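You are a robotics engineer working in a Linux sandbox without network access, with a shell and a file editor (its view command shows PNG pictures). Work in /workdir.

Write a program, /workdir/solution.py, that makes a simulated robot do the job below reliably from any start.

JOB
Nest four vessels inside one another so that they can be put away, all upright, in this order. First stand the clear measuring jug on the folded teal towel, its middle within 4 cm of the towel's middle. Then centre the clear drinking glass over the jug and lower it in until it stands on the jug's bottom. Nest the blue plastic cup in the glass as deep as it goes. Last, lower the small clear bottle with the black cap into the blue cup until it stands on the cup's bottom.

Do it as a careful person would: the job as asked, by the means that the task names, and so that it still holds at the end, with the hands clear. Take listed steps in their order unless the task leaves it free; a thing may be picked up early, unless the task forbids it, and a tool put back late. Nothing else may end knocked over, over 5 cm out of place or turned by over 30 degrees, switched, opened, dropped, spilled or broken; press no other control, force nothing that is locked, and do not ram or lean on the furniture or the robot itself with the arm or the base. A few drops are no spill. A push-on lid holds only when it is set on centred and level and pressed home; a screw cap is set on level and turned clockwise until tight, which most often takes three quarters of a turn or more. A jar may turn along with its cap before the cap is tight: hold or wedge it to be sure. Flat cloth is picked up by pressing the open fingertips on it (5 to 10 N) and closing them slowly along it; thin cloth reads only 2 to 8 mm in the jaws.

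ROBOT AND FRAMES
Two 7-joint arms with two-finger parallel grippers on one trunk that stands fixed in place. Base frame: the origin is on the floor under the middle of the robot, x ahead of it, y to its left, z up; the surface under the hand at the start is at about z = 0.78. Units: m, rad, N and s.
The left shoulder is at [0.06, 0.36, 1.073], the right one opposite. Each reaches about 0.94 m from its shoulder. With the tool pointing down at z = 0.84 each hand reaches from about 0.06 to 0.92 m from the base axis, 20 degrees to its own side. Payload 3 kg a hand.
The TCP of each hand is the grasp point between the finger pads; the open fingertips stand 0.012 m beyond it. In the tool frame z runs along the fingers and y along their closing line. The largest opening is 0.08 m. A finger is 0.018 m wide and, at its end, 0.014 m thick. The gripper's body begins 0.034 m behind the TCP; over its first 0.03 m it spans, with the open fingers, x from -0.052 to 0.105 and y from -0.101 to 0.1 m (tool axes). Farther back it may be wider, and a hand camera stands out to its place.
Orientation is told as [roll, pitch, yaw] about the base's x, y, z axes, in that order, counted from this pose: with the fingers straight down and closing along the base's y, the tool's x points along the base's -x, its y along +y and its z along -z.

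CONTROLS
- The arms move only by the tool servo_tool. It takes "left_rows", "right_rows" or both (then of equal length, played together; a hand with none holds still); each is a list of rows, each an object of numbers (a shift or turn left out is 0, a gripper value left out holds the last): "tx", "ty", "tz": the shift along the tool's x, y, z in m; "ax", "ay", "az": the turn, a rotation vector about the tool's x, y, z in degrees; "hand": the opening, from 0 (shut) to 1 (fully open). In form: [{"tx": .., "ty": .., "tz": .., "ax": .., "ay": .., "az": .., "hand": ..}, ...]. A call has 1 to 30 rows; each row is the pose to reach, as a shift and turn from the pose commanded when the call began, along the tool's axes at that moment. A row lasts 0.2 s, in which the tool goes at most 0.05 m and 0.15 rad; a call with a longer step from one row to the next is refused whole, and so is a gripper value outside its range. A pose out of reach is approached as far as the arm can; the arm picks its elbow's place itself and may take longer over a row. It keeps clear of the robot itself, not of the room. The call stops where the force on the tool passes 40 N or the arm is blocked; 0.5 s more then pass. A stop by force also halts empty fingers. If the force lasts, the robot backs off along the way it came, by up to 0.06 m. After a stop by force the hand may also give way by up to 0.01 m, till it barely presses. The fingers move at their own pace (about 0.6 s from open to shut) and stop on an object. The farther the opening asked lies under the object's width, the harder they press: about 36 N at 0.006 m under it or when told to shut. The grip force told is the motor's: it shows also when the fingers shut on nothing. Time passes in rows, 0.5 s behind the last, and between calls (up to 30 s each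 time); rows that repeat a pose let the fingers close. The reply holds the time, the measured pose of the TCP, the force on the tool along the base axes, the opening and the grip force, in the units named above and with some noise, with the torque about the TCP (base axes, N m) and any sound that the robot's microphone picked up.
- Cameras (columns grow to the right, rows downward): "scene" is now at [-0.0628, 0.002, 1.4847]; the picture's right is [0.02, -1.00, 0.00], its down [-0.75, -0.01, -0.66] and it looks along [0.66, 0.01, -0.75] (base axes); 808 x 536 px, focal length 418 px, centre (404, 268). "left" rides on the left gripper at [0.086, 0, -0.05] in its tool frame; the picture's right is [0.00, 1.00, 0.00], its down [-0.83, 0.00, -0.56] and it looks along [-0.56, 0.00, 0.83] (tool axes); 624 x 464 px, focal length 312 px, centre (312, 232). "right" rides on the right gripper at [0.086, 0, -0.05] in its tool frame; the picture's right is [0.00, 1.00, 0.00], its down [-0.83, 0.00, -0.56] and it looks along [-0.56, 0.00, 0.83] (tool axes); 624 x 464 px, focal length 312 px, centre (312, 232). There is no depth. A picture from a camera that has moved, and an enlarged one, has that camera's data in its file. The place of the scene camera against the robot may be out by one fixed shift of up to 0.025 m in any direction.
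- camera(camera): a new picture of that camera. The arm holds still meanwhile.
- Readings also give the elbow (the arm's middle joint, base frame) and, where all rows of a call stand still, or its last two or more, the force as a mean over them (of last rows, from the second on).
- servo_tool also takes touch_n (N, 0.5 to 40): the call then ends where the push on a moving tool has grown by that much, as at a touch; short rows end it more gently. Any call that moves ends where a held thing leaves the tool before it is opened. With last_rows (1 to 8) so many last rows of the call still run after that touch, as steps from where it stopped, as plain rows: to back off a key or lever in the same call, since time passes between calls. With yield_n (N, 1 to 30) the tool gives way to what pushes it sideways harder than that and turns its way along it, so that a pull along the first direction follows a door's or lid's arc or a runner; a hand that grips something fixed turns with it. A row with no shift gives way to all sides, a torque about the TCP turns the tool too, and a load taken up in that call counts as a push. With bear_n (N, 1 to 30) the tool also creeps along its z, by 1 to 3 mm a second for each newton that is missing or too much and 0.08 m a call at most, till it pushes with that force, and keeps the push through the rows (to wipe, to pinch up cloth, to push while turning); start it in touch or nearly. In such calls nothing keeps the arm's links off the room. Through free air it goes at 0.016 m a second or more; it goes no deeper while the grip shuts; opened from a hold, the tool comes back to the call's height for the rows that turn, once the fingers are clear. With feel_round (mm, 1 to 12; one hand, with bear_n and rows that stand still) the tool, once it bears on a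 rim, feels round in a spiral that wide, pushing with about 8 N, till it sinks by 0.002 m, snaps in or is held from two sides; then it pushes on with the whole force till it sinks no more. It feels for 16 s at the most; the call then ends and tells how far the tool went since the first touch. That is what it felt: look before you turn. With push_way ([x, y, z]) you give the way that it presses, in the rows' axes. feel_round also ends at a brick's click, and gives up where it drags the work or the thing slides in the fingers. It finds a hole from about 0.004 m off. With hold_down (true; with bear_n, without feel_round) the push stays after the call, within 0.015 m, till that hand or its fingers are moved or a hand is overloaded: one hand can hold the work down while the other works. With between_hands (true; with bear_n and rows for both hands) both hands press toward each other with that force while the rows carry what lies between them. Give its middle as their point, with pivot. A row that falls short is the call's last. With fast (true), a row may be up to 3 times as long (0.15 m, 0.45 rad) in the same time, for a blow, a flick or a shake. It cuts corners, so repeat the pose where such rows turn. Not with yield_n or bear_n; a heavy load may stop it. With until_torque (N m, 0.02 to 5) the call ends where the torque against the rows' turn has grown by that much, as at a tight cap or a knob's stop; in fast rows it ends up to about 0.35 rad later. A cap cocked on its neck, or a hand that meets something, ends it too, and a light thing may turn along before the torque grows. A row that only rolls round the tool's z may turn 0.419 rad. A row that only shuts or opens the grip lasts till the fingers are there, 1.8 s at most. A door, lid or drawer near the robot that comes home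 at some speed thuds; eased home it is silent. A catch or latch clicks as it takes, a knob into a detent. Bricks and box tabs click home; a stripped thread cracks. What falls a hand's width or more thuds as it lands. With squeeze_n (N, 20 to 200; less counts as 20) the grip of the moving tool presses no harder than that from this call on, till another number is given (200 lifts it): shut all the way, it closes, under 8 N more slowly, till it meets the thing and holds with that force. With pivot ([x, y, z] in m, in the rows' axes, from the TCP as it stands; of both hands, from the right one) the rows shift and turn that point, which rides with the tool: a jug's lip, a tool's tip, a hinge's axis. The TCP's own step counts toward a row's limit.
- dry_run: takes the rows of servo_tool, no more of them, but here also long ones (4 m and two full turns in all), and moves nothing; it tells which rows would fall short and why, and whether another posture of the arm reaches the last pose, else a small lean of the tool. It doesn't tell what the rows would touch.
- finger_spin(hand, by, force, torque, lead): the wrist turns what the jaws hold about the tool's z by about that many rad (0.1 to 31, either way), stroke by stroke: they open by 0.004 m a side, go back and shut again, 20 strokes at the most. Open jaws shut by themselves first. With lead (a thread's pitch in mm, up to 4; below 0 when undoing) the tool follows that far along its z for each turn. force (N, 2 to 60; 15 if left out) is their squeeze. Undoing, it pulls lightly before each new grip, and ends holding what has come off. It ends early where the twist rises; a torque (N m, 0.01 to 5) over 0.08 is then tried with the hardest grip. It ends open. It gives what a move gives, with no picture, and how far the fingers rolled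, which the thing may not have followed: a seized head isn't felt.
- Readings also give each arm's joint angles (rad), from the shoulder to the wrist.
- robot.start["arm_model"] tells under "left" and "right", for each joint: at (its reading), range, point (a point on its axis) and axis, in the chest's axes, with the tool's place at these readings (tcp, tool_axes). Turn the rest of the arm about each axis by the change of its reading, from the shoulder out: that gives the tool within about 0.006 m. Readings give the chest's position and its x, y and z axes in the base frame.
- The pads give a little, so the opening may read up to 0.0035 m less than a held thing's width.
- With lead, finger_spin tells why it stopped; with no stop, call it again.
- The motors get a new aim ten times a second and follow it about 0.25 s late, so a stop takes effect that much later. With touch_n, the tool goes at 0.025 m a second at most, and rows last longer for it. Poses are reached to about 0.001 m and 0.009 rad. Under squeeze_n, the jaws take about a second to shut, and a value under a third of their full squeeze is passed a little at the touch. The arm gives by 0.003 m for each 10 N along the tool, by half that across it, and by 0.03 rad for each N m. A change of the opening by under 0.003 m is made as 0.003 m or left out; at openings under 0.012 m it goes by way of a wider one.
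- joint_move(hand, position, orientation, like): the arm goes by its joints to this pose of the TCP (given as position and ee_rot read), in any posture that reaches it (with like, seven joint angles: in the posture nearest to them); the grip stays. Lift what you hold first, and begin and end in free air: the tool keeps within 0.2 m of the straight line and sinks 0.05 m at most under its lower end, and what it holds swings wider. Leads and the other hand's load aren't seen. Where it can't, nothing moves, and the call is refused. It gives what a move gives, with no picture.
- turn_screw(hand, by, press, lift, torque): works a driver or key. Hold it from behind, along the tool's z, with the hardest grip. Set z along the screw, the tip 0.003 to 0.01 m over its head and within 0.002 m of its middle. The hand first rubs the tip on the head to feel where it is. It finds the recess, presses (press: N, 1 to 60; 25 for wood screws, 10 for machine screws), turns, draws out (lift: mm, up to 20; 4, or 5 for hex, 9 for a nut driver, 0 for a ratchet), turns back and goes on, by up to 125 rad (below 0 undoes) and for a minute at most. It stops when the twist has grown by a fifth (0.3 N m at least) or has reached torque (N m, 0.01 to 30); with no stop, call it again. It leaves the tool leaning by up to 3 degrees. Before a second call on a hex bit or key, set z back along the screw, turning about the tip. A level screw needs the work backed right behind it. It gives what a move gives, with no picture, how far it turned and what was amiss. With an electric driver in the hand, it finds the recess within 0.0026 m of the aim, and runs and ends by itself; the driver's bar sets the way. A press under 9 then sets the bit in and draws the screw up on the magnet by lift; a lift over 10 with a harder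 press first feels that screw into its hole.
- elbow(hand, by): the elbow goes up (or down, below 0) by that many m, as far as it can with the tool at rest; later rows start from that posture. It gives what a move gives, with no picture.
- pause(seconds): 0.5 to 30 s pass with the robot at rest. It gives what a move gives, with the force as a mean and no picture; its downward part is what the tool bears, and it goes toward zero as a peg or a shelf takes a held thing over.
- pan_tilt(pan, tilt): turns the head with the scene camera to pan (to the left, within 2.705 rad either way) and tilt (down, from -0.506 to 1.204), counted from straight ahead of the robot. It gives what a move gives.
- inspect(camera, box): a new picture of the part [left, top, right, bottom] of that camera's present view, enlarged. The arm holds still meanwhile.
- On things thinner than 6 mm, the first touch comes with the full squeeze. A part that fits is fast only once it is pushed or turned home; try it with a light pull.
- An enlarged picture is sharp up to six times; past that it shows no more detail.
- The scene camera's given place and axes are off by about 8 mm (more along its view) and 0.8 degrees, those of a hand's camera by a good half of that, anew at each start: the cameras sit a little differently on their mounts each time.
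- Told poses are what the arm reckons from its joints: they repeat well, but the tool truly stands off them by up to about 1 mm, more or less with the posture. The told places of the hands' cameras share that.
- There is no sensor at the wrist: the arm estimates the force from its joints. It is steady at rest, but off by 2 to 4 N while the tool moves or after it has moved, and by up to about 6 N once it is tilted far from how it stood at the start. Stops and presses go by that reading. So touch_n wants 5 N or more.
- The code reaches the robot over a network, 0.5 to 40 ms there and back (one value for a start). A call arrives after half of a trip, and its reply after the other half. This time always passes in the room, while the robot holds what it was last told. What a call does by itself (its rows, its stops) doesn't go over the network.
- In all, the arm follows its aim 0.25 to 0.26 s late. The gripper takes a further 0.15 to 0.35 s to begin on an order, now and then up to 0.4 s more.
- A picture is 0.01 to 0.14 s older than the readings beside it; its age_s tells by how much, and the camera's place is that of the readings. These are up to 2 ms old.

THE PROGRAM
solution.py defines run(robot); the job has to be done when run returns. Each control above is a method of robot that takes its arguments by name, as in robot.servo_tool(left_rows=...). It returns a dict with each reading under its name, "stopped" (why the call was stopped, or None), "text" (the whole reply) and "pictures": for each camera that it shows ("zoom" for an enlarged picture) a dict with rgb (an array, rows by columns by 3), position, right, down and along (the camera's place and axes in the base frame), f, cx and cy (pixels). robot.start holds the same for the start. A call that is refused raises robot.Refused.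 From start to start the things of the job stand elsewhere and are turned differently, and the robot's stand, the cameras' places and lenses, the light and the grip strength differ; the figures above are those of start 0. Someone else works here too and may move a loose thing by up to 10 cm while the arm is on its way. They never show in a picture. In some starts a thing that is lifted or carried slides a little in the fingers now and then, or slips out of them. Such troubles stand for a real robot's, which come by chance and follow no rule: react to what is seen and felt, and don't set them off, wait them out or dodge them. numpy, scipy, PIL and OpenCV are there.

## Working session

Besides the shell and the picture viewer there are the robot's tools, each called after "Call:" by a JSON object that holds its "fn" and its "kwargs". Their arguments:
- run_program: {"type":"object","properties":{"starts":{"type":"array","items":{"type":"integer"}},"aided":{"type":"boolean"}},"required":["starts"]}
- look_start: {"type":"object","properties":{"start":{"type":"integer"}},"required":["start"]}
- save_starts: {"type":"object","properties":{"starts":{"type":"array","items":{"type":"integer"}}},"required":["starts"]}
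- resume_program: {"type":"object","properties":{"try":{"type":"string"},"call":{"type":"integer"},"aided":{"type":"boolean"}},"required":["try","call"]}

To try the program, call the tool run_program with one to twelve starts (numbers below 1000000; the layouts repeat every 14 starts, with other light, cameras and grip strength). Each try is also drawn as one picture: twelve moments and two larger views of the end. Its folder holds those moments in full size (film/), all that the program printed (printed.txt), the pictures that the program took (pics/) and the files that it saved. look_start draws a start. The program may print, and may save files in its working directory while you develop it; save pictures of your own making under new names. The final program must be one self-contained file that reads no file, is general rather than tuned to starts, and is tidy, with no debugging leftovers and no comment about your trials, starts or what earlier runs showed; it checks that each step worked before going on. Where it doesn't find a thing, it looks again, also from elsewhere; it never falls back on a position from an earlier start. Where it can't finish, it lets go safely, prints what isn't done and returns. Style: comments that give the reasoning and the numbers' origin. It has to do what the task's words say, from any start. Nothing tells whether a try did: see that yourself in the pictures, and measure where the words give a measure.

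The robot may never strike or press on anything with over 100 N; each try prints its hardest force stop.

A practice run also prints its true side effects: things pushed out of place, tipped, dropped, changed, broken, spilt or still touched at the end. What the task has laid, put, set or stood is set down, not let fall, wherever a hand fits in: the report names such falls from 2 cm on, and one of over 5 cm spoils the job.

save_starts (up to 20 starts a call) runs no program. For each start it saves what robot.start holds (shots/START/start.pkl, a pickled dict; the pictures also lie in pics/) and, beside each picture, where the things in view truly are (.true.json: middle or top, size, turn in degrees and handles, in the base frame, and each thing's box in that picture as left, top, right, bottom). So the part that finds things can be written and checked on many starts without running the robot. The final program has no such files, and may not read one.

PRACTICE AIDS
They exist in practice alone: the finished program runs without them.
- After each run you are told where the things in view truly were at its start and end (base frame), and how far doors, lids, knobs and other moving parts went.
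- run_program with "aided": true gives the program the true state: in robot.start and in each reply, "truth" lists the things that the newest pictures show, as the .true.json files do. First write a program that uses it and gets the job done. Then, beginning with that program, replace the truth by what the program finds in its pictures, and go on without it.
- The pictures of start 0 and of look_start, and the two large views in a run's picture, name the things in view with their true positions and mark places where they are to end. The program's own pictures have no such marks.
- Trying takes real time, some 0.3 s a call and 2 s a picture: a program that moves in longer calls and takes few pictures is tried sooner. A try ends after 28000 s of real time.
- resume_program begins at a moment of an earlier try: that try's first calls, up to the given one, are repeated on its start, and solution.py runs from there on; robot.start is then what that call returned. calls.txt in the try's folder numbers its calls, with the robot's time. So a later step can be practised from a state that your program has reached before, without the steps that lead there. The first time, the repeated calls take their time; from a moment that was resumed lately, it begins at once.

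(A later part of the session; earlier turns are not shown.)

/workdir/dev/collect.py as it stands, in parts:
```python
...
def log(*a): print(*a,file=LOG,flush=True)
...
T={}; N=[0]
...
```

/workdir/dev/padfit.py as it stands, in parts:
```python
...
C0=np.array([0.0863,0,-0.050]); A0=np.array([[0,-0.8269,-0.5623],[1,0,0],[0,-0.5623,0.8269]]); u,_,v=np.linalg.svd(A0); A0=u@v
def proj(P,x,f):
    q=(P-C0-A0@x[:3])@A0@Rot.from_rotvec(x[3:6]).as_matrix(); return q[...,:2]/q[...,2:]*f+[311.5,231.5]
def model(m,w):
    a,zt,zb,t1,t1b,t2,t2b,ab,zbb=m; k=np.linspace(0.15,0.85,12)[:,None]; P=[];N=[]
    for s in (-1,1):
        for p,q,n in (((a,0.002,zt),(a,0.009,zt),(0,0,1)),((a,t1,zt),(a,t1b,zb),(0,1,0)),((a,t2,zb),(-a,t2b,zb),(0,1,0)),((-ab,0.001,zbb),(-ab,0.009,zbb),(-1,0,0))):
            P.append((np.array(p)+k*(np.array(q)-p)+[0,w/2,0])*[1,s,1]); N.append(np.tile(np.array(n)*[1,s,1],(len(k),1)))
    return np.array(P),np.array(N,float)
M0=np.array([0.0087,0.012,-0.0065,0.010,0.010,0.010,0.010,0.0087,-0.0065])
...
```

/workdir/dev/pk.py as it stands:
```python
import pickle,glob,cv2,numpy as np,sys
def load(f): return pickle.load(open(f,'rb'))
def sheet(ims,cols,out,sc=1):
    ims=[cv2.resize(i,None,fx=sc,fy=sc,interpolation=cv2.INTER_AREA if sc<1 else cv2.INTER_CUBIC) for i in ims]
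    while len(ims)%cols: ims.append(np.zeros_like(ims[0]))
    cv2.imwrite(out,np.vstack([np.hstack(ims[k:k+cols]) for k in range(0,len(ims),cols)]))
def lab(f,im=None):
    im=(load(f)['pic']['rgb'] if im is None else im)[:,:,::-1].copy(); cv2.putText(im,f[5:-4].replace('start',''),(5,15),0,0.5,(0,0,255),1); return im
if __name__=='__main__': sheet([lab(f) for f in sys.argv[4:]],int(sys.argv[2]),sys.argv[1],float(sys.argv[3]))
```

```bash
cd /workdir && cat > /tmp/p2.py <<'E'
import sys; sys.path.insert(0,'dev')
from padfit import *
m,PD=pickle.load(open('dev/pads.pkl','rb')); he=pickle.load(open('dev/handeye.pkl','rb'))
g=[-0.00071,0.00145,np.radians(-2.92)]; Rg=Rot.from_rotvec([0,g[2],0]).as_matrix()
X={}
for k,D in PD.items():
    x=D['x']; c=Rg@(C0+A0@x[:3])+[g[0],0,g[1]]; A=Rg@A0@Rot.from_rotvec(x[3:]).as_matrix()
    X[k]=np.r_[A0.T@(c-C0),Rot.from_matrix(A0.T@A).as_rotvec()]
def res1(m,x,D): return np.concatenate([np.sum((proj(model(m,w)[0],x,D['f'])-e)*n,2)[ok] for w,(e,n,ok) in zip(D['w'],D['E'])])
full=lambda q:np.array([q[0],q[1],q[2],q[3],q[4],q[5],q[6],q[7],q[2]])
r=least_squares(lambda q:np.concatenate([res1(full(q),X[k],D) for k,D in PD.items()]),M0[:8],loss='soft_l1',f_scale=0.3,x_scale=1e-3); print(np.round(r.x*1e3,2),np.median(abs(r.fun)))
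r=least_squares(lambda q:np.concatenate([res1(q,X[k],D) for k,D in PD.items()]),M0,loss='soft_l1',f_scale=0.3,x_scale=1e-3); print(np.round(r.x*1e3,2),np.median(abs(r.fun)))
print(np.mean(list(X.values()),0)*1e3,np.std(list(X.values()),0)*1e3)
pickle.dump(X,open('dev/X.pkl','wb'))
for k,D in list(PD.items())[::3]:
    E=np.array([np.where(ok,np.sum((proj(model(r.x,w)[0],X[k],D['f'])-e)*n,2),np.nan) for w,(e,n,ok) in zip(D['w'],D['E'])])
    print(k,np.round(np.nanmedian(E[[0,1,3,4,5]],axis=(0,2)),2),np.round(np.nanmedian(E[2],axis=1),2))
E
python3 /tmp/p2.py
```

```text
[ 9.38 11.62 -6.38  9.21  9.48  8.07  8.02  7.47] 0.1828202133406498
[ 9.38 11.62 -6.44  9.21  9.48  8.01  7.96  8.   -6.13] 0.17410285715712087
[ 0.82256475  0.57723085 -0.83407038  0.41525726 -0.28771966  0.26902651] [1.66297113 3.01742982 6.86433379 5.04265828 4.95508174 4.87286951]
('runs/007_start1', 'left') [ 1.31 -0.06  0.02  0.02 -0.59  0.04 -0.01  0.03] [-2.28 -0.02  0.13  0.02 -2.26 -0.16 -0.09  0.33]
('runs/007_start2', 'right') [-2.09  0.01 -0.07 -0.26  0.35 -0.12  0.03  0.03] [-0.96  0.12 -0.05  0.13   nan  0.07  0.17  0.23]
('runs/007_start5', 'left') [ 0.16 -0.04 -0.05  0.01 -1.4   0.07 -0.09  0.1 ] [ 1.77  0.15  0.27  0.11 -2.21  0.06 -0.06  0.1 ]
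('runs/007_start8', 'right') [ 1.26  0.09 -0.11  0.14  1.84 -0.12 -0.01  0.12] [  nan -0.07 -0.08  0.23  0.05  0.09  0.21  0.43]
('runs/008_start10', 'left') [ 0.13 -0.11  0.08 -0.33  0.77 -0.   -0.    0.02] [ 1.26 -0.37 -0.08  0.09  1.89 -0.23 -0.3   0.16]
('runs/008_start13', 'right') [ 1.2   0.01 -0.11  0.11 -1.93  0.04 -0.05 -0.07] [  nan  0.05  0.02  0.07  1.38 -0.17 -0.04  0.27]
('runs/008_start7', 'left') [ 1.56 -0.13  0.05 -0.33  0.35 -0.02 -0.02 -0.17] [ 1.82  0.07  0.2   0.14 -0.91  0.18  0.06  0.11]/tmp/p2.py:17: RuntimeWarning: All-NaN slice encountered
  print(k,np.round(np.nanmedian(E[[0,1,3,4,5]],axis=(0,2)),2),np.round(np.nanmedian(E[2],axis=1),2))
```

```bash
cd /workdir && cat > /tmp/p3.py <<'E'
import sys; sys.path.insert(0,'dev')
from padfit import *
X=pickle.load(open('dev/X.pkl','rb')); m=np.array([9.38,11.62,-6.44,9.21,9.48,8.01,7.96,8.,-6.13])*1e-3
ims=[]
for run,side,fn in (('runs/008_start0','right','08_survey'),('runs/008_start4','left','02_survey'),('runs/008_start13','right','08_survey')):
    im=load(f'{run}/{fn}.pkl')['pic']['rgb'][:,:,::-1]; g=(255*(im/255.)**0.55).astype(np.uint8); S=4
    g=cv2.resize(g,None,fx=S,fy=S,interpolation=cv2.INTER_CUBIC)
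    for p in proj(model(m,0.08)[0],X[run,side],312.4).reshape(-1,2): cv2.circle(g,tuple(np.round((p+.5)*S-.5).astype(int)),2,(0,0,255),-1)
    ims+=[g[290*S:430*S,90*S:230*S]]
sheet(ims,3,'dev/a.png',1)
E
python3 /tmp/p3.py
```

```text
(no output)
```

View /workdir/dev/a.png

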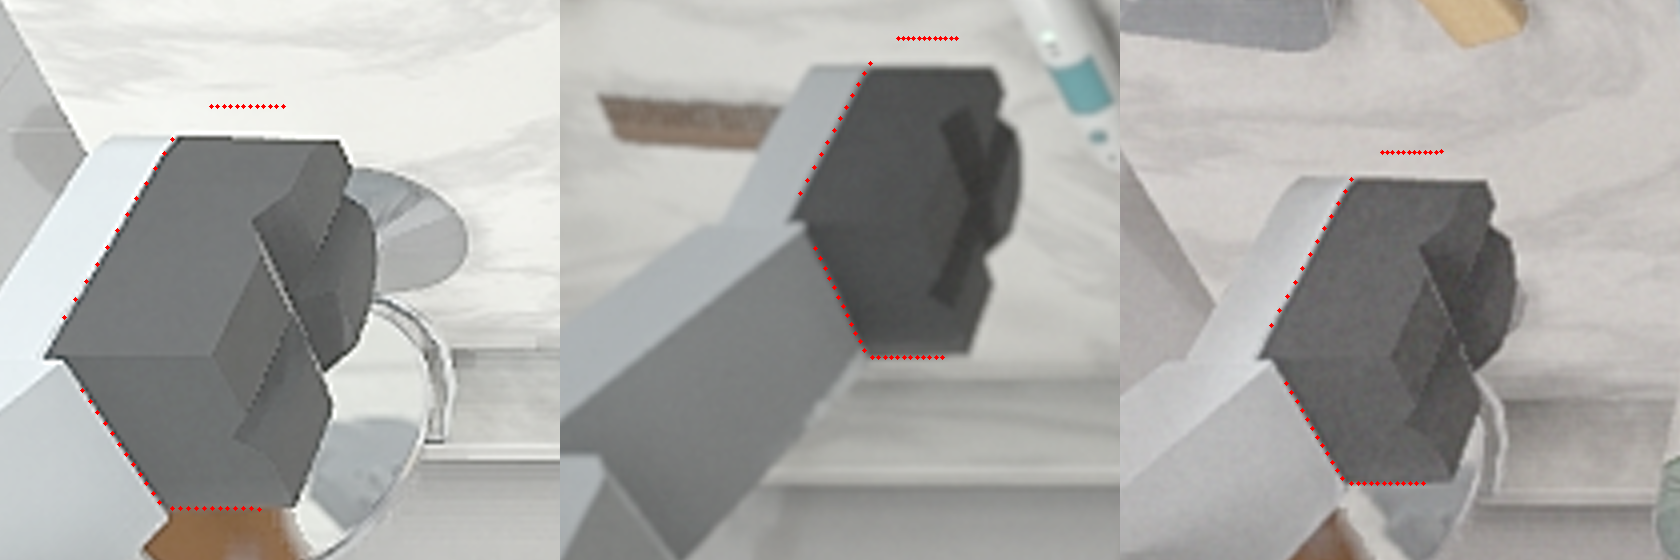

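```bash
cd /workdir && sed -i 's/^M0=.*/M0=np.array([0.0092,0.0085,-0.0064,0.0093,0.0095,0.008,0.008,0.008,-0.0064])/' dev/padfit.py && python3 dev/padfit.py && python3 dev/gauge.py | grep -v "pkl"
```

```text
[ 8.85  8.96 -6.61  9.42  9.36  8.09  7.8   7.89 -6.46]
[ 8.87  8.96 -6.6   9.39  9.37  8.05  7.84  7.74 -6.55]
[ 8.86  8.98 -6.6   9.38  9.39  8.01  7.87  7.66 -6.6 ]
007_start1 left 312.4 [-2.4 -0.8  0.7] [ 0.96 -0.31  0.36] med 0.11 | sift [-2.5 -2.3  1.9] [ 0.5  -0.31  0.42]
007_start1 right 312.4 [0.4 0.4 2.7] [ 1.07 -0.13 -0.08] med 0.11 | sift [-2.  -0.9  0.9] [ 0.24  0.11 -0.38]
007_start2 left 312.4 [2.7 4.  3.2] [ 0.79 -0.01 -0.19] med 0.3 | sift [2.4 1.6 4.8] [-0.02  0.01 -0.2 ]
007_start2 right 312.4 [0.6 1.9 6. ] [ 0.67  0.23 -0.34] med 0.11 | sift [ 1.  -2.9  9.9] [-0.1   0.34 -0.59]
007_start3 left 312.4 [  1.   -1.7 -11.4] [0.28 0.14 0.02] med 0.11 | sift [  1.   -2.7 -10.8] [0.11 0.17 0.14]
007_start3 right 312.4 [ 2.4  3.3 -1.8] [0.7  0.4  0.53] med 0.1 | sift [ 2.1 -0.1 -0.5] [0.21 0.56 0.34]
007_start5 left 312.4 [ 1.3 -0.5  3.2] [0.22 0.06 0.17] med 0.12 | sift [ 1.3 -0.1  4. ] [0.17 0.01 0.3 ]
007_start5 right 312.4 [3.7 4.1 5.1] [0.03 0.24 0.24] med 0.12 | sift [3.1 1.4 5. ] [-0.52  0.31  0.14]
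007_start8 left 312.4 [1.6 2.2 4.8] [0.43 0.19 0.31] med 0.1 | sift [2.6 0.2 6.3] [-0.13  0.06  0.37]
007_start8 right 312.4 [ 1.9  1.5 -2.5] [-0.01 -0.41 -0.13] med 0.21 | sift [ 1.3  0.6 -2.2] [-0.2  -0.33 -0.24]
008_start0 left 312.4 [  1.2   6.6 -12.1] [-0.02  0.17 -0.23] med 0.2 | sift [  0.2   4.2 -10. ] [-0.52  0.17 -0.09]
008_start0 right 312.4 [-1.7  6.7 10. ] [ 0.18 -0.34 -0.12] med 0.12 | sift [-1.6  4.4 11. ] [-0.25 -0.36 -0.17]
008_start10 left 312.4 [-0.1  2.9 -3.5] [1.09 0.16 0.21] med 0.18 | sift [-0.4  0.6 -1.2] [0.37 0.17 0.34]
008_start10 right 312.4 [ -0.7   0.4 -11. ] [ 0.32  0.01 -0.07] med 0.11 | sift [ 0.1  0.3 -8.1] [ 0.13 -0.05 -0.19]
008_start13 left 312.4 [ 0.7 -2.3 -2.8] [ 0.87 -0.5   0.21] med 0.12 | sift [ 0.7 -7.1  1.6] [ 0.04 -0.46  0.21]
008_start13 right 312.4 [ 4.1 -0.6 -8.3] [ 0.78 -0.35  0.15] med 0.18 | sift [ 4.  -2.8 -7. ] [ 0.03 -0.23 -0.02]
008_start4 left 312.4 [-1.1  5.8 -9.7] [-0.41 -0.43  0.05] med 0.21 | sift [ -0.7   7.5 -10.2] [-0.3  -0.47  0.1 ]
008_start4 right 312.4 [ 1.7  3.6 -4.1] [ 0.56 -0.12 -0.49] med 0.1 | sift [ 1.6 -0.2  2.2] [ 0.12 -0.15 -0.6 ]
008_start7 left 312.4 [-1.2  0.   2.9] [0.29 0.06 0.11] med 0.19 | sift [-1.   1.   0.1] [-0.21  0.04  0.16]
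008_start7 right 312.4 [ 1.5 -1.9  8.9] [ 1.23  0.22 -0.12] med 0.19 | sift [-0.4 -4.   7.5] [ 0.22  0.33 -0.18]
pitch -0.5059351678355465
[0.00071    0.00169162]
1 [ 0.56544595 -0.12718095 -0.0814864 ]
-1 [ 1.5773157  -0.12645994 -0.08260852]
[ 4.3000e-01  2.9000e-01 -8.6800e+00  2.7910e+01  7.8015e+02  3.6250e+01
  8.7998e+02  1.6400e+01  8.4684e+02  1.6460e+01  8.6035e+02] -0.49755176353835495 0.7180342645369397
[ 4.0000e-01  3.4000e-01 -8.7200e+00  2.8050e+01  7.8046e+02  3.6280e+01
  8.7992e+02  1.6360e+01  8.4675e+02  1.6500e+01  8.6030e+02] -0.49968882449499946 0.6998892523458402
[ 4.0000e-01  3.6000e-01 -8.6900e+00  2.8050e+01  7.8047e+02  3.6330e+01
  8.7982e+02  1.6370e+01  8.4674e+02  1.6490e+01  8.6029e+02] -0.49793458483698766 0.6971782850577133
[9.18 2.   9.42]
[9.18 9.38 9.42]
[ 9.31  9.39 -6.16]
[ 9.31  8.01 -6.16]
[-8.4   7.87 -6.32]
[-7.2  1.  -6.3]
```

```bash
cd /workdir && cat > dev/vis.py <<'E'
import cv2
import numpy as np
from scipy.optimize import least_squares
from scipy.spatial.transform import Rotation

UP = np.array([0.0, 0.0, 1.0])
COUNTER = 0.78

def turn(vector):
    return Rotation.from_rotvec(vector).as_matrix()

def grid(*axes):
    return np.stack(np.meshgrid(*axes, indexing="ij"), -1).reshape(-1, len(axes))

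def span(reach, step):
    return np.arange(-round(reach / step), round(reach / step) + 1) * step

def sample(image, pixels):
    flat = pixels.reshape(-1, 2).astype(np.float32)
    padded = np.resize(flat, (-(-len(flat) // 1024), 1024, 2))
    values = cv2.remap(image, padded, None, cv2.INTER_LINEAR)
    return values.reshape(-1, *image.shape[2:])[:len(flat)].reshape(*pixels.shape[:-1], *image.shape[2:])

MOUNT_PLACE = np.array([0.0863, 0.0, -0.050])
MOUNT_AXES = Rotation.from_matrix([[0, -0.8269, -0.5623], [1, 0, 0], [0, -0.5623, 0.8269]]).as_matrix()

PAD_EDGES = np.array([
    [(0.0092, 0.003, 0.0094), (0.0092, 0.008, 0.0094), (0, 0, 1)],
    [(0.0092, 0.0094, 0.007), (0.0093, 0.0094, -0.004), (0, 1, 0)],
    [(0.0065, 0.008, -0.0062), (-0.0055, 0.0079, -0.0063), (0, 1, 0)],
    [(-0.0072, 0.002, -0.0063), (-0.0072, 0.007, -0.0063), (-1, 0, 0)]])

def calibrate(pictures):
    focal, centre = pictures[0]["f"], np.array([pictures[0]["cx"], pictures[0]["cy"]]) - 0.5
    greys = [cv2.GaussianBlur(p["rgb"].astype(np.float32).mean(2), (0, 0), 0.8) for p in pictures]
    share = np.linspace(0, 1, 10)[:, None]
    edge = PAD_EDGES[:, :1] * (1 - share) + PAD_EDGES[:, 1:2] * share + [0, 0.04, 0]
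    points = np.concatenate([edge, edge * [1, -1, 1]])
    outward = np.concatenate([PAD_EDGES[:, 2:], PAD_EDGES[:, 2:] * [1, -1, 1]])

    def pixels(error, where=points):
        seen = ((where - MOUNT_PLACE) @ MOUNT_AXES - error[..., None, None, :3]) @ turn(error.reshape(-1, 6)[0, 3:])
        return seen[..., :2] / seen[..., 2:] * focal + centre

    told = pixels(np.zeros(6))
    along = told[:, -1:] - told[:, :1]
    normal = along[..., ::-1] * [-1, 1] / np.linalg.norm(along, axis=-1, keepdims=True)
    normal = normal * np.sign(np.sum((pixels(np.zeros(6), points + 0.001 * outward) - told) * normal, -1, keepdims=True))

    errors = grid(span(0.009, 0.00075), span(0.012, 0.00075), span(0.021, 0.0015), [0], [0], [0])
    tried = pixels(errors, points[:, ::3])
    contrast = sum(np.clip(sample(np.log(g + 10), tried + 2.5 * normal[:, ::3]) - sample(np.log(g + 10), tried - 2.5 * normal[:, ::3]), -0.5, 0.5)
                   for g in greys).mean((1, 2)) / len(greys)
    error = errors[contrast.argmax()]
    for reach in (4, 2):
        steps = span(reach, 0.1)
        line = pixels(error)[:, :, None] + normal[:, :, None] * steps[:, None]
        rise = np.array([sample(g, line + 0.7 * normal[:, :, None]) - sample(g, line - 0.7 * normal[:, :, None]) for g in greys])
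        found = pixels(error) + normal * steps[rise.argmax(-1)][..., None]
        clear = rise.max(-1) > 6
        misses = lambda e: np.sum((pixels(e) - found) * normal, -1)[clear]
        error = least_squares(lambda e: np.r_[misses(e), np.repeat(e[3:], 8) / 0.005 * [[0.5]] [0] if False else np.repeat(e[3:] / 0.02, 40)], error, loss="soft_l1", f_scale=0.3, x_scale=1e-3).x
    return error, contrast.max(), np.median(abs(misses(error)))

class View:
    def __init__(self, picture, error):
        told = Rotation.from_matrix(np.transpose([picture[k] for k in ("right", "down", "along")])).as_matrix()
        self.place = picture["position"] + told @ error[:3]
        self.axes = told @ turn(error[3:])
        self.focal, self.centre = picture["f"], np.array([picture["cx"], picture["cy"]]) - 0.5
        self.rgb = picture["rgb"].astype(np.float32)
        self.edges = self.edge_directions()

    def edge_directions(self, blur=1.0, floor=2.0):
        light = np.log(cv2.GaussianBlur(self.rgb, (0, 0), blur) + 25)
        gx, gy = cv2.Sobel(light, -1, 1, 0) / 8, cv2.Sobel(light, -1, 0, 1) / 8
        xx, xy, yy = ((a * b).mean(2) for a, b in ((gx, gx), (gx, gy), (gy, gy)))
        strength = xx + yy
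        grain = floor ** 2 * np.median(strength)
        return np.dstack([xx - yy, 2 * xy]) / (strength + grain)[..., None]

    def pixels(self, points):
        seen = (points - self.place) @ self.axes
        return seen[..., :2] / np.maximum(seen[..., 2:], 0.01) * self.focal + self.centre

    def on_level(self, pixels, z):
        rays = np.concatenate([(pixels - self.centre) / self.focal, np.ones_like(pixels[..., :1])], -1) @ self.axes.T
        return self.place + rays * (z - self.place[2]) / rays[..., 2:]

    def support(self, points, tangents):
        at = self.pixels(points)
        du, dv = np.moveaxis(self.pixels(points + 1e-3 * tangents) - at, -1, 0)
        edge = sample(self.edges, at)
        return (edge[..., 0] * (dv * dv - du * du) - edge[..., 1] * 2 * du * dv) / (du * du + dv * dv + 1e-9)

def outline(view, tops, height, rim, foot, count=48):
    """parts of a cone: returns points, tangents"""
    away = view.place - tops
    toward = np.arctan2(away[:, 1:2], away[:, :1])
    radius_there = rim + (rim - foot) / height * away[:, 2:]
    half = np.arccos(np.clip(radius_there / np.linalg.norm(away[:, :2], axis=1, keepdims=True), -1, 1))
    n = count // 6
    ring, side = np.linspace(-np.pi, np.pi, count, endpoint=False), np.linspace(0.1, 0.9, n)
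    angle = toward + np.concatenate([ring + 0 * half, np.linspace(-1, 1, n) * half, half + 0 * side, -half + 0 * side], 1)
    drop = np.r_[0 * ring, np.ones(n), side, side][:, None]
    out = np.stack([np.cos(angle), np.sin(angle), 0 * angle], -1)
    slope = out * (foot - rim) - UP * height
    points = tops[:, None] + out * rim + slope * drop
    tangents = np.concatenate([np.cross(UP, out[:, :count + n]), slope[:, count + n:] / height], 1)
    return points, tangents
E
cat > dev/data.py <<'E'
import sys; sys.path.insert(0,'dev')
from pk import *
import os
RUNS=[r for r in sorted(glob.glob('runs/00[78]*')) if not r.endswith(('007_start0','007_start4'))]
def U(a): return np.array([np.cos(a),np.sin(a),0.0])
NAMES=dict(jug='measuring jug',glass='tooth glass',cup='plastic cup',cap='travel bottle cap')
def top(d,k):
    t=d['truth'][NAMES[k]]; c=np.array(t['centre'],float)
    if k=='jug': c-=0.0145*U(np.radians(t['yaw']))
    c[2]=t['foot_top_z'][1]; return c
def files(run,*names): return [f for f in sorted(glob.glob(run+'/*.pkl')) if f[:-4].split('_')[-1] in names]
E
cat > /tmp/c.py <<'E'
import sys; sys.path.insert(0,'dev')
from data import *; from vis import *
he=pickle.load(open('dev/handeye.pkl','rb')); X={}
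for run in RUNS:
    fs=files(run,'survey')
    for side,sel in (('left',fs[:3]),('right',fs[3:])):
        e,c,m=calibrate([load(f)['pic'] for f in sel]); X[run,side]=e
        print(run[5:],side,np.round(e[:3]*1e3,1),np.round(np.degrees(e[3:]),2),round(c,2),round(m,2),'| sift',np.round(np.degrees(he[run,side][3:]),2))
pickle.dump(X,open('dev/X.pkl','wb'))
E
time python3 /tmp/c.py
```

```text
007_start1 left [-3.2 -2.7  1.4] [ 0.11 -0.01  0.19] 0.49 0.21 | sift [ 0.5  -0.31  0.42]
007_start1 right [ 0.2 -1.6  3.5] [ 0.12 -0.06 -0.12] 0.48 0.14 | sift [ 0.24  0.11 -0.38]
007_start2 left [2.7 2.4 3.9] [ 0.02 -0.03 -0.17] 0.47 0.24 | sift [-0.02  0.01 -0.2 ]
007_start2 right [1.1 0.4 6.5] [ 0.02  0.02 -0.23] 0.47 0.16 | sift [-0.1   0.34 -0.59]
007_start3 left [  1.2  -2.7 -11.1] [-0.01  0.07  0.05] 0.49 0.14 | sift [0.11 0.17 0.14]
007_start3 right [ 2.8  1.7 -1.3] [0.06 0.23 0.61] 0.49 0.11 | sift [0.21 0.56 0.34]
007_start5 left [ 1.2 -1.4  3.5] [-0.02  0.09  0.15] 0.5 0.09 | sift [0.17 0.01 0.3 ]
007_start5 right [3.9 3.4 5.3] [-0.09  0.15  0.28] 0.47 0.16 | sift [-0.52  0.31  0.14]
007_start8 left [1.5 1.  5.1] [0.02 0.23 0.27] 0.45 0.14 | sift [-0.13  0.06  0.37]
007_start8 right [ 1.3  0.9 -2.5] [-0.02 -0.18 -0.21] 0.49 0.18 | sift [-0.2  -0.33 -0.24]
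008_start0 left [  1.6   6.  -12. ] [-0.04  0.01 -0.18] 0.5 0.19 | sift [-0.52  0.17 -0.09]
008_start0 right [-2.1  5.9 10.1] [-0.03 -0.19 -0.18] 0.47 0.11 | sift [-0.25 -0.36 -0.17]
008_start10 left [ 0.   0.8 -2.7] [0.11 0.13 0.2 ] 0.49 0.14 | sift [0.37 0.17 0.34]
008_start10 right [ -0.6  -0.8 -10.7] [-0.02 -0.02 -0.05] 0.5 0.11 | sift [ 0.13 -0.05 -0.19]
008_start13 left [-0.1 -4.2 -2.1] [ 0.07 -0.15  0.02] 0.47 0.22 | sift [ 0.04 -0.46  0.21]
008_start13 right [ 3.5 -2.4 -7.8] [ 0.06 -0.1   0.02] 0.5 0.16 | sift [ 0.03 -0.23 -0.02]
008_start4 left [-1.8  6.  -9.9] [-0.06 -0.1  -0.07] 0.5 0.27 | sift [-0.3  -0.47  0.1 ]
008_start4 right [ 1.8  2.1 -3.7] [ 0.03 -0.16 -0.45] 0.48 0.11 | sift [ 0.12 -0.15 -0.6 ]
008_start7 left [-1.3 -1.   3.2] [-0.01  0.09  0.08] 0.5 0.11 | sift [-0.21  0.04  0.16]
008_start7 right [ 1.9 -3.9  9.8] [ 0.18  0.04 -0.02] 0.47 0.25 | sift [ 0.22  0.33 -0.18]
real	0m2.080s
user	0m2.252s
sys	0m0.251s
```

```bash
cd /workdir && python3 - <<'E'
import re
s=open('dev/vis.py').read()
s=s.replace("np.r_[misses(e), np.repeat(e[3:], 8) / 0.005 * [[0.5]] [0] if False else np.repeat(e[3:] / 0.02, 40)]","np.r_[misses(e), e[3:] / 0.006]")
open('dev/vis.py','w').write(s)
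E
python3 /tmp/c.py >/dev/null; cat > /tmp/s.py <<'E'
import sys; sys.path.insert(0,'dev')
from data import *; from vis import *
X=pickle.load(open('dev/X.pkl','rb'))
SH=dict(jug=(0.145,0.06,0.05),glass=(0.13,0.043,0.032),cup=(0.1,0.0363,0.028))
np.set_printoptions(linewidth=200,precision=2,suppress=True)
for k,names,side in (('jug',('survey',),'left'),('jug',('jugtop',),'left'),('jug',('jughover',),'left'),('jug',('nest0',),'right'),('jug',('nestL',),'left'),('glass',('survey',),'right'),('glass',('hover0',),'right'),('glass',('nest1',),'right'),('cup',('hover1',),'right'),('cup',('nest2',),'right')):
    H,r,f=SH[k]; drs=np.arange(-8,6.1,1)*1e-3; S=[]
    for run in RUNS:
        for fn in files(run,*names):
            d=load(fn)
            if d['side']!=side: continue
            v=View(d['pic'],X[run,side]); t=top(d,k)[None]
            S.append([v.support(*outline(v,t,H,r+dr,f+dr))[0] for dr in drs])
    S=np.mean(S,0); print(k,names,'\n dr  ',drs*1e3)
    far=np.r_[0:8,41:48]; near=np.arange(17,32); lat=np.r_[8:17,32:41]
    for nm,ix in (('far',far),('lat',lat),('near',near),('foot',np.arange(48,56)),('side',np.arange(56,72))): print(f' {nm:5s}',S[:,ix].mean(1))
E
python3 /tmp/s.py
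```

```text
jug ('survey',) 
 dr   [-8. -7. -6. -5. -4. -3. -2. -1.  0.  1.  2.  3.  4.  5.  6.]
 far   [0.02 0.04 0.07 0.12 0.17 0.19 0.21 0.2  0.18 0.15 0.12 0.1  0.08 0.07 0.05]
 lat   [0.09 0.12 0.14 0.18 0.22 0.27 0.32 0.36 0.38 0.32 0.24 0.16 0.1  0.04 0.01]
 near  [0.03 0.05 0.1  0.16 0.23 0.32 0.4  0.44 0.45 0.41 0.33 0.27 0.21 0.15 0.13]
 foot  [0.23 0.28 0.34 0.42 0.5  0.58 0.66 0.7  0.69 0.63 0.55 0.42 0.27 0.14 0.06]
 side  [0.3  0.35 0.4  0.44 0.5  0.56 0.62 0.64 0.64 0.6  0.5  0.38 0.24 0.12 0.03]
jug ('jugtop',) 
 dr   [-8. -7. -6. -5. -4. -3. -2. -1.  0.  1.  2.  3.  4.  5.  6.]
 far   [ 0.01 -0.    0.01  0.04  0.08  0.15  0.22  0.21  0.15  0.12  0.07  0.06  0.04  0.06  0.09]
 lat   [ 0.    0.03  0.04  0.07  0.07  0.11  0.21  0.23  0.22  0.16  0.1   0.08  0.03  0.   -0.01]
 near  [-0.04 -0.03  0.    0.02  0.14  0.29  0.47  0.54  0.54  0.42  0.38  0.18  0.12  0.09  0.06]
 foot  [0.18 0.17 0.25 0.26 0.31 0.37 0.45 0.57 0.55 0.48 0.45 0.36 0.11 0.02 0.01]
 side  [0.16 0.22 0.26 0.31 0.39 0.49 0.48 0.63 0.64 0.5  0.53 0.33 0.07 0.04 0.03]
jug ('jughover',) 
 dr   [-8. -7. -6. -5. -4. -3. -2. -1.  0.  1.  2.  3.  4.  5.  6.]
 far   [ 0.08  0.06  0.04  0.04  0.06  0.1   0.18  0.19  0.15  0.1   0.02 -0.04 -0.06 -0.05 -0.07]
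 lat   [-0.04 -0.03  0.   -0.    0.02  0.06  0.12  0.24  0.22  0.13  0.09  0.06  0.02  0.01  0.01]
 near  [0.02 0.04 0.05 0.06 0.09 0.25 0.36 0.44 0.42 0.32 0.27 0.12 0.05 0.05 0.02]
 foot  [0.06 0.08 0.09 0.12 0.18 0.26 0.38 0.38 0.33 0.38 0.29 0.19 0.08 0.03 0.02]
 side  [ 0.11  0.14  0.18  0.17  0.27  0.32  0.38  0.44  0.48  0.41  0.33  0.17  0.04 -0.01 -0.01]
jug ('nest0',) 
 dr   [-8. -7. -6. -5. -4. -3. -2. -1.  0.  1.  2.  3.  4.  5.  6.]
 far   [0.01 0.02 0.05 0.06 0.07 0.11 0.16 0.17 0.17 0.15 0.1  0.07 0.07 0.07 0.07]
 lat   [-0.    0.02  0.02  0.02  0.04  0.06  0.08  0.12  0.23  0.25  0.03 -0.01 -0.02 -0.04 -0.03]
 near  [-0.06 -0.05 -0.04 -0.04  0.02  0.32  0.4   0.26  0.44  0.39  0.19  0.09  0.06  0.08  0.1 ]
 foot  [0.1  0.12 0.12 0.21 0.25 0.29 0.29 0.39 0.61 0.64 0.42 0.19 0.1  0.01 0.03]
 side  [0.22 0.25 0.27 0.35 0.36 0.39 0.43 0.53 0.64 0.62 0.29 0.09 0.02 0.05 0.08]
jug ('nestL',) 
 dr   [-8. -7. -6. -5. -4. -3. -2. -1.  0.  1.  2.  3.  4.  5.  6.]
 far   [0.14 0.11 0.12 0.15 0.21 0.26 0.27 0.27 0.25 0.16 0.12 0.12 0.13 0.1  0.1 ]
 lat   [-0.05 -0.03  0.    0.08  0.15  0.19  0.3   0.32  0.24  0.15  0.09  0.03 -0.    0.01  0.  ]
 near  [-0.02  0.    0.01  0.06  0.12  0.24  0.4   0.45  0.47  0.47  0.34  0.14  0.05  0.02  0.05]
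 foot  [0.2  0.14 0.14 0.16 0.18 0.25 0.33 0.4  0.45 0.48 0.52 0.35 0.14 0.04 0.04]
 side  [ 0.19  0.2   0.22  0.27  0.36  0.45  0.46  0.47  0.6   0.59  0.44  0.27  0.07 -0.03 -0.02]
glass ('survey',) 
 dr   [-8. -7. -6. -5. -4. -3. -2. -1.  0.  1.  2.  3.  4.  5.  6.]
 far   [0.02 0.07 0.16 0.28 0.38 0.46 0.52 0.56 0.62 0.61 0.57 0.49 0.37 0.28 0.2 ]
 lat   [ 0.38  0.36  0.36  0.42  0.54  0.66  0.77  0.83  0.84  0.8   0.67  0.46  0.24  0.06 -0.03]
 near  [0.12 0.15 0.22 0.33 0.47 0.58 0.68 0.74 0.73 0.66 0.53 0.42 0.33 0.28 0.27]
 foot  [0.09 0.12 0.15 0.17 0.2  0.23 0.27 0.31 0.3  0.25 0.19 0.14 0.1  0.05 0.03]
 side  [ 0.29  0.33  0.36  0.39  0.46  0.55  0.66  0.73  0.73  0.65  0.46  0.25  0.09 -0.   -0.05]
glass ('hover0',) 
 dr   [-8. -7. -6. -5. -4. -3. -2. -1.  0.  1.  2.  3.  4.  5.  6.]
 far   [-0.13 -0.14 -0.13 -0.12 -0.08  0.03  0.24  0.48  0.59  0.58  0.49  0.34  0.19  0.09  0.05]
 lat   [ 0.03  0.01 -0.06 -0.01  0.12  0.41  0.53  0.67  0.77  0.69  0.43  0.13 -0.07 -0.08 -0.06]
 near  [0.04 0.   0.01 0.01 0.04 0.21 0.55 0.62 0.48 0.61 0.6  0.22 0.08 0.06 0.08]
 foot  [0.2  0.24 0.28 0.29 0.29 0.39 0.53 0.6  0.59 0.53 0.35 0.18 0.1  0.04 0.02]
 side  [ 0.22  0.28  0.29  0.31  0.4   0.41  0.49  0.58  0.65  0.46  0.22  0.01 -0.03 -0.03 -0.03]
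glass ('nest1',) 
 dr   [-8. -7. -6. -5. -4. -3. -2. -1.  0.  1.  2.  3.  4.  5.  6.]
 far   [-0.05 -0.05 -0.07 -0.07 -0.01  0.21  0.4   0.62  0.78  0.81  0.62  0.41  0.22  0.1   0.1 ]
 lat   [ 0.03  0.03  0.04  0.07  0.21  0.49  0.65  0.71  0.78  0.77  0.53  0.17 -0.02 -0.03 -0.03]
 near  [ 0.03 -0.   -0.01  0.02  0.07  0.21  0.47  0.58  0.53  0.55  0.54  0.27  0.13  0.06  0.02]
 foot  [0.2  0.21 0.27 0.26 0.27 0.31 0.32 0.42 0.48 0.44 0.39 0.25 0.13 0.04 0.05]
 side  [0.22 0.24 0.32 0.38 0.37 0.38 0.46 0.54 0.59 0.56 0.41 0.16 0.06 0.08 0.06]
cup ('hover1',) 
 dr   [-8. -7. -6. -5. -4. -3. -2. -1.  0.  1.  2.  3.  4.  5.  6.]
 far   [ 0.07  0.07  0.15  0.22  0.34  0.59  0.81  0.89  0.88  0.73  0.47  0.23  0.11  0.03 -0.  ]
 lat   [ 0.09  0.09  0.13  0.2   0.36  0.53  0.73  0.88  0.91  0.65  0.36  0.   -0.02 -0.    0.01]
 near  [ 0.03  0.03  0.07 -0.    0.05  0.14  0.41  0.79  0.81  0.72  0.54  0.25  0.11  0.06  0.04]
 foot  [0.12 0.12 0.13 0.16 0.16 0.15 0.25 0.37 0.56 0.67 0.54 0.43 0.51 0.51 0.44]
 side  [ 0.13  0.23  0.26  0.35  0.46  0.53  0.64  0.75  0.8   0.67  0.35  0.01 -0.01  0.05  0.03]
cup ('nest2',) 
 dr   [-8. -7. -6. -5. -4. -3. -2. -1.  0.  1.  2.  3.  4.  5.  6.]
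 far   [ 0.1   0.14  0.21  0.34  0.5   0.74  0.91  0.92  0.77  0.61  0.36  0.11 -0.02 -0.06 -0.06]
 lat   [0.16 0.12 0.15 0.2  0.31 0.56 0.76 0.83 0.83 0.66 0.46 0.27 0.18 0.17 0.24]
 near  [0.09 0.12 0.15 0.17 0.16 0.31 0.63 0.79 0.73 0.66 0.57 0.5  0.37 0.33 0.33]
 foot  [0.2  0.17 0.17 0.14 0.18 0.19 0.15 0.19 0.24 0.24 0.2  0.27 0.38 0.44 0.46]
 side  [0.11 0.14 0.19 0.24 0.29 0.39 0.44 0.39 0.44 0.43 0.38 0.49 0.61 0.69 0.59]
```

```bash
cd /workdir && cat > /tmp/g.py <<'E'
import sys; sys.path.insert(0,'dev')
from data import *; from vis import *
import time
X=pickle.load(open('dev/X.pkl','rb'))
SH=dict(jug=(0.145,0.0595,0.0497),glass=(0.13,0.043,0.0316),cup=(0.1,0.036,0.0285),cap=(0.0135,0.0165,0.0165))
np.set_printoptions(linewidth=200,precision=2,suppress=True)
def score(vs,k,tops):
    out=[]
    for ch in np.array_split(tops,max(1,len(tops)//3000)):
        s=0
        for v in vs:
            e=v.support(*outline(v,ch,*SH[k],count=36)); w=np.r_[np.ones(36),np.full(18,2.0 if k=='jug' else 1.0)]
            s=s+e@w/w.sum()
        out.append(s/len(vs))
    return np.concatenate(out)
def test(vs,k,t,c,reach,step):
    G=grid(span(reach[0],step),span(reach[1],step),[0])+[c[0],c[1],t[2]]; s=score(vs,k,G); b=G[s.argmax()]
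    sec=s[np.linalg.norm(G-b,axis=1)>0.02].max()
    for r,st in ((0.003,0.001),(0.001,0.00025)):
        F=grid(span(r,st),span(r,st),[0])+b; f=score(vs,k,F); b=F[f.argmax()]
    return f'{(b-t)[:2]*1e3} {s.max():.2f}/{f.max():.2f}/{sec:.2f}'
mode=sys.argv[1]
for run in RUNS:
    o=[]
    if mode=='survey':
        fs=files(run,'survey')
        for k in SH:
            side='left' if k=='jug' else 'right'; ds=[load(f) for f in (fs[:3] if k=='jug' else fs[3:])]
            o.append(k+' '+test([View(d['pic'],X[run,side]) for d in ds],k,top(ds[-1],k),[0.75,0.35 if k=='jug' else -0.35],(0.25,0.3),0.004 if k!='cap' else 0.003))
    else:
        for kn in sys.argv[1:]:
            k,n=kn.split(':'); d=load(files(run,n)[-1]); t=top(d,k)
            o.append(test([View(d['pic'],X[run,d['side']])],k,t,t+np.random.rand(3)*.01,(0.12,0.12),0.002))
    print(run[5:].ljust(12),' | '.join(o),flush=True)
E
(time python3 /tmp/g.py survey) > /tmp/o1 2>&1 & python3 /tmp/g.py jug:jugtop jug:jughover jug:nestL jug:nest0; wait; cat /tmp/o1
```

```text
007_start1   [-1.72  1.94] 0.56/0.69/0.28 | [-1.55  2.11] 0.48/0.63/0.26 | [-1.02  2.73] 0.50/0.60/0.23 | [-1.08  0.27] 0.49/0.54/0.26
007_start2   [-0.62  0.95] 0.65/0.69/0.30 | [-0.57  1.14] 0.43/0.55/0.22 | [-0.84  1.19] 0.63/0.67/0.26 | [-1.22  0.6 ] 0.44/0.58/0.22
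007_start3   [-1.    1.33] 0.46/0.58/0.28 | [-0.49  2.66] 0.45/0.45/0.26 | [-0.8   1.94] 0.42/0.49/0.22 | [-0.7  -0.66] 0.60/0.60/0.21
007_start5   [-2.78  0.82] 0.55/0.66/0.25 | [-2.83 -0.67] 0.57/0.57/0.21 | [-1.18  0.57] 0.49/0.49/0.24 | [-0.1  -0.64] 0.45/0.61/0.26
007_start8   [-0.94  2.93] 0.67/0.77/0.27 | [-1.84  3.2 ] 0.48/0.59/0.30 | [-1.59  2.57] 0.48/0.53/0.23 | [-2.2   0.02] 0.44/0.56/0.22
008_start0   [-2.64 -0.07] 0.59/0.62/0.24 | [-2.09 -0.95] 0.48/0.55/0.21 | [-2.85  0.96] 0.53/0.59/0.24 | [-0.26 -1.13] 0.64/0.70/0.22
008_start10  [-2.61  0.83] 0.65/0.67/0.46 | [-2.27  0.19] 0.51/0.58/0.45 | [-2.42  0.68] 0.55/0.61/0.27 | [-0.4  -0.85] 0.52/0.61/0.25
008_start13  [-1.33  2.17] 0.63/0.66/0.20 | [0.68 3.88] 0.44/0.50/0.24 | [-1.15  2.83] 0.55/0.56/0.26 | [-2.    0.22] 0.50/0.62/0.40
008_start4   [1.32 0.93] 0.59/0.63/0.23 | [-0.03  1.29] 0.45/0.61/0.21 | [-0.44  1.23] 0.63/0.64/0.43 | [-1.88  0.36] 0.44/0.47/0.25
008_start7   [-2.66 -0.49] 0.55/0.74/0.32 | [-2.63 -0.88] 0.53/0.61/0.30 | [-2.72 -0.22] 0.53/0.59/0.32 | [-1.48 -1.17] 0.34/0.48/0.20
007_start1   jug [-1.14  2.87] 0.59/0.61/0.24 | glass [-0.5  -1.25] 0.58/0.66/0.23 | cup [-0.75 -1.25] 0.89/0.94/0.27 | cap [-1.5  -0.75] 0.82/0.86/0.30
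007_start2   jug [-0.24  0.87] 0.57/0.63/0.29 | glass [1.25 1.5 ] 0.73/0.77/0.26 | cup [2.5  0.75] 0.94/0.94/0.43 | cap [0.75 0.75] 0.87/0.87/0.28
007_start3   jug [1.77 1.47] 0.51/0.53/0.28 | glass [1.5 0.5] 0.78/0.83/0.26 | cup [ 1.75 -1.  ] 0.90/0.94/0.43 | cap [ 0.5 -0.5] 0.87/0.87/0.27
007_start5   jug [-0.53  0.77] 0.62/0.64/0.28 | glass [0.5 0. ] 0.67/0.69/0.28 | cup [ 0.75 -1.  ] 0.92/0.94/0.29 | cap [-0.25 -0.25] 0.88/0.90/0.28
007_start8   jug [-0.43  4.57] 0.61/0.65/0.28 | glass [0.25 2.5 ] 0.72/0.76/0.27 | cup [-0.75  2.5 ] 0.91/0.92/0.36 | cap [-1.    2.25] 0.84/0.85/0.28
008_start0   jug [-3.64 -0.27] 0.58/0.61/0.30 | glass [ 0.25 -1.  ] 0.68/0.76/0.30 | cup [-0.25 -1.25] 0.87/0.91/0.29 | cap [-0.25 -0.75] 0.88/0.91/0.49
008_start10  jug [-2.47  0.8 ] 0.62/0.71/0.29 | glass [ 2.75 -0.75] 0.69/0.71/0.39 | cup [2. 0.] 0.86/0.90/0.31 | cap [ 1.5 -0.5] 0.87/0.88/0.39
008_start13  jug [-1.5  2.5] 0.53/0.59/0.26 | glass [-1.5   0.25] 0.82/0.83/0.24 | cup [-3.    0.25] 0.89/0.91/0.42 | cap [-2.75  0.5 ] 0.82/0.87/0.27
008_start4   jug [2.58 2.1 ] 0.54/0.58/0.32 | glass [1.   0.25] 0.64/0.69/0.21 | cup [ 1.25 -1.  ] 0.89/0.92/0.26 | cap [0.5  0.25] 0.85/0.86/0.30
008_start7   jug [-3.01 -1.51] 0.65/0.66/0.31 | glass [-2.25 -2.25] 0.63/0.67/0.25 | cup [-1.5  -1.25] 0.83/0.89/0.26 | cap [-2.5  -1.75] 0.85/0.87/0.32

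real	0m24.075s
user	0m21.688s
sys	0m2.824s
```

```bash
cd /workdir && (python3 /tmp/g.py glass:high0 glass:hover0 glass:nest1 glass:nest2 > /tmp/o1 2>&1 &  python3 /tmp/g.py cup:hover1 cup:nest2 cap:hover2 cap:nest3; wait; cat /tmp/o1)
```

```text
007_start1   [-0.79 -0.92] 0.88/0.90/0.26 | [ 0.31 -1.4 ] 0.66/0.73/0.37 | [-0.64 -0.74] 0.92/0.93/0.44 | [-0.7  -0.29] 0.75/0.88/0.39
007_start2   [-0.2   1.14] 0.90/0.91/0.38 | [1.47 2.04] 0.72/0.74/0.36 | [0.66 0.36] 0.76/0.93/0.53 | [-0.25  1.07] 0.81/0.86/0.41
007_start3   [-0.33 -1.  ] 0.86/0.91/0.31 | [ 1.45 -0.75] 0.77/0.79/0.33 | [ 0.49 -1.2 ] 0.88/0.95/0.50 | [ 0.68 -0.6 ] 0.80/0.84/0.36
007_start5   [-0.25 -0.59] 0.88/0.89/0.27 | [-0.89 -1.08] 0.71/0.76/0.34 | [ 0.48 -0.57] 0.88/0.90/0.56 | [-0.68 -0.32] 0.76/0.87/0.41
007_start8   [-1.26  0.8 ] 0.87/0.88/0.35 | [1.01 0.58] 0.58/0.64/0.30 | [-1.75  0.12] 0.82/0.89/0.45 | [-1.38  0.06] 0.83/0.87/0.36
008_start0   [ 0.3  -0.56] 0.88/0.90/0.29 | [ 0.87 -2.25] 0.79/0.80/0.40 | [-0.28 -1.01] 0.90/0.93/0.64 | [-0.54 -1.56] 0.86/0.88/0.40
008_start10  [ 2.27 -0.4 ] 0.88/0.91/0.28 | [0.34 1.16] 0.67/0.70/0.36 | [ 0.86 -0.15] 0.94/0.94/0.48 | [ 1.32 -0.33] 0.83/0.86/0.41
008_start13  [-2.73 -0.07] 0.80/0.86/0.37 | [-0.89 -1.02] 0.69/0.69/0.34 | [-1.48  0.14] 0.91/0.91/0.50 | [-1.59  0.11] 0.69/0.80/0.41
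008_start4   [0.13 0.03] 0.83/0.85/0.26 | [ 0.15 -0.15] 0.72/0.76/0.35 | [1.22 0.58] 0.85/0.93/0.49 | [-0.81  0.41] 0.74/0.81/0.45
008_start7   [-0.79 -1.35] 0.86/0.87/0.27 | [ 0.47 -0.12] 0.67/0.71/0.28 | [-0.54 -1.07] 0.84/0.90/0.49 | [-0.83 -1.89] 0.83/0.83/0.45
007_start1   [-2.36 -1.25] 0.81/0.83/0.23 | [0.91 0.2 ] 0.61/0.74/0.31 | [0.31 1.23] 0.69/0.70/0.34 | [ 0.4  -0.38] 0.72/0.78/0.33
007_start2   [0.52 1.33] 0.78/0.82/0.29 | [0.56 2.31] 0.62/0.69/0.30 | [-1.89  1.8 ] 0.68/0.76/0.32 | [1.78 0.77] 0.77/0.81/0.38
007_start3   [-1.08 -0.72] 0.79/0.85/0.32 | [0.89 0.88] 0.74/0.78/0.30 | [-0.98 -0.23] 0.72/0.80/0.34 | [-0.61 -0.79] 0.78/0.87/0.37
007_start5   [-1.07 -1.32] 0.83/0.87/0.26 | [-0.7  -0.44] 0.70/0.76/0.25 | [ 1.48 -1.26] 0.70/0.77/0.27 | [-0.63 -0.69] 0.72/0.79/0.34
007_start8   [-0.17  0.96] 0.86/0.89/0.29 | [0.05 2.42] 0.69/0.73/0.23 | [-0.74  2.62] 0.62/0.67/0.28 | [-0.61  0.58] 0.68/0.74/0.34
008_start0   [-1.31 -0.86] 0.75/0.88/0.28 | [-1.3  -0.37] 0.70/0.75/0.29 | [-0.65  0.5 ] 0.75/0.80/0.32 | [0.54 0.86] 0.77/0.84/0.45
008_start10  [-0.03  0.07] 0.78/0.83/0.27 | [ 2.18 -1.04] 0.72/0.74/0.33 | [ 2.5  -0.03] 0.67/0.71/0.30 | [ 1.36 -0.05] 0.74/0.78/0.36
008_start13  [-2.44  1.31] 0.73/0.76/0.33 | [-0.44  0.48] 0.67/0.74/0.32 | [-2.27  0.16] 0.66/0.77/0.26 | [-1.08  0.47] 0.79/0.80/0.43
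008_start4   [-0.99  0.91] 0.75/0.78/0.23 | [-0.75  0.23] 0.71/0.72/0.31 | [ 1.74 -0.39] 0.70/0.73/0.30 | [-1.09 -0.13] 0.74/0.74/0.36
008_start7   [-1.71 -2.12] 0.70/0.74/0.30 | [0.25 0.22] 0.70/0.70/0.28 | [ 1.06 -0.93] 0.64/0.69/0.28 | [-0.98 -1.09] 0.67/0.78/0.30
```

```bash
cd /workdir && cat > /tmp/h.py <<'E'
import sys; sys.path.insert(0,'dev')
from data import *; from vis import *
X=pickle.load(open('dev/X.pkl','rb'))
ims=[]
LINE=np.array([(0.06,-0.02),(0.092,-0.028),(0.092,-0.05),(0.082,-0.11)])
for run in RUNS[:8]:
    for fn in (files(run,'survey')[2],files(run,'jugtop')[-1]):
        d=load(fn); v=View(d['pic'],X[run,'left']); t=top(d,'jug'); u=U(np.radians(d['truth']['measuring jug']['yaw']))
        c=v.pixels(t+0.02*u-0.04*UP); R=90 if 'survey' in fn else 150; S=200/R
        M=np.array([[S,0,200-S*c[0]],[0,S,200-S*c[1]]]); g=cv2.warpAffine(d['pic']['rgb'][:,:,::-1],M,(400,400),flags=cv2.INTER_CUBIC)
        m=np.median(g); g=np.clip((g.astype(float)-m)*2.5+150,0,255).astype(np.uint8)
        for p in [t+a*u+b*UP for a,b in LINE]+[t-0.072*u]: cv2.circle(g,tuple(np.round(M@[*v.pixels(p),1]).astype(int)),3,(0,0,255),-1)
        ims.append(g)
sheet(ims,4,'dev/a.png',1)
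E
python3 /tmp/h.py
```

```text
(no output)
```

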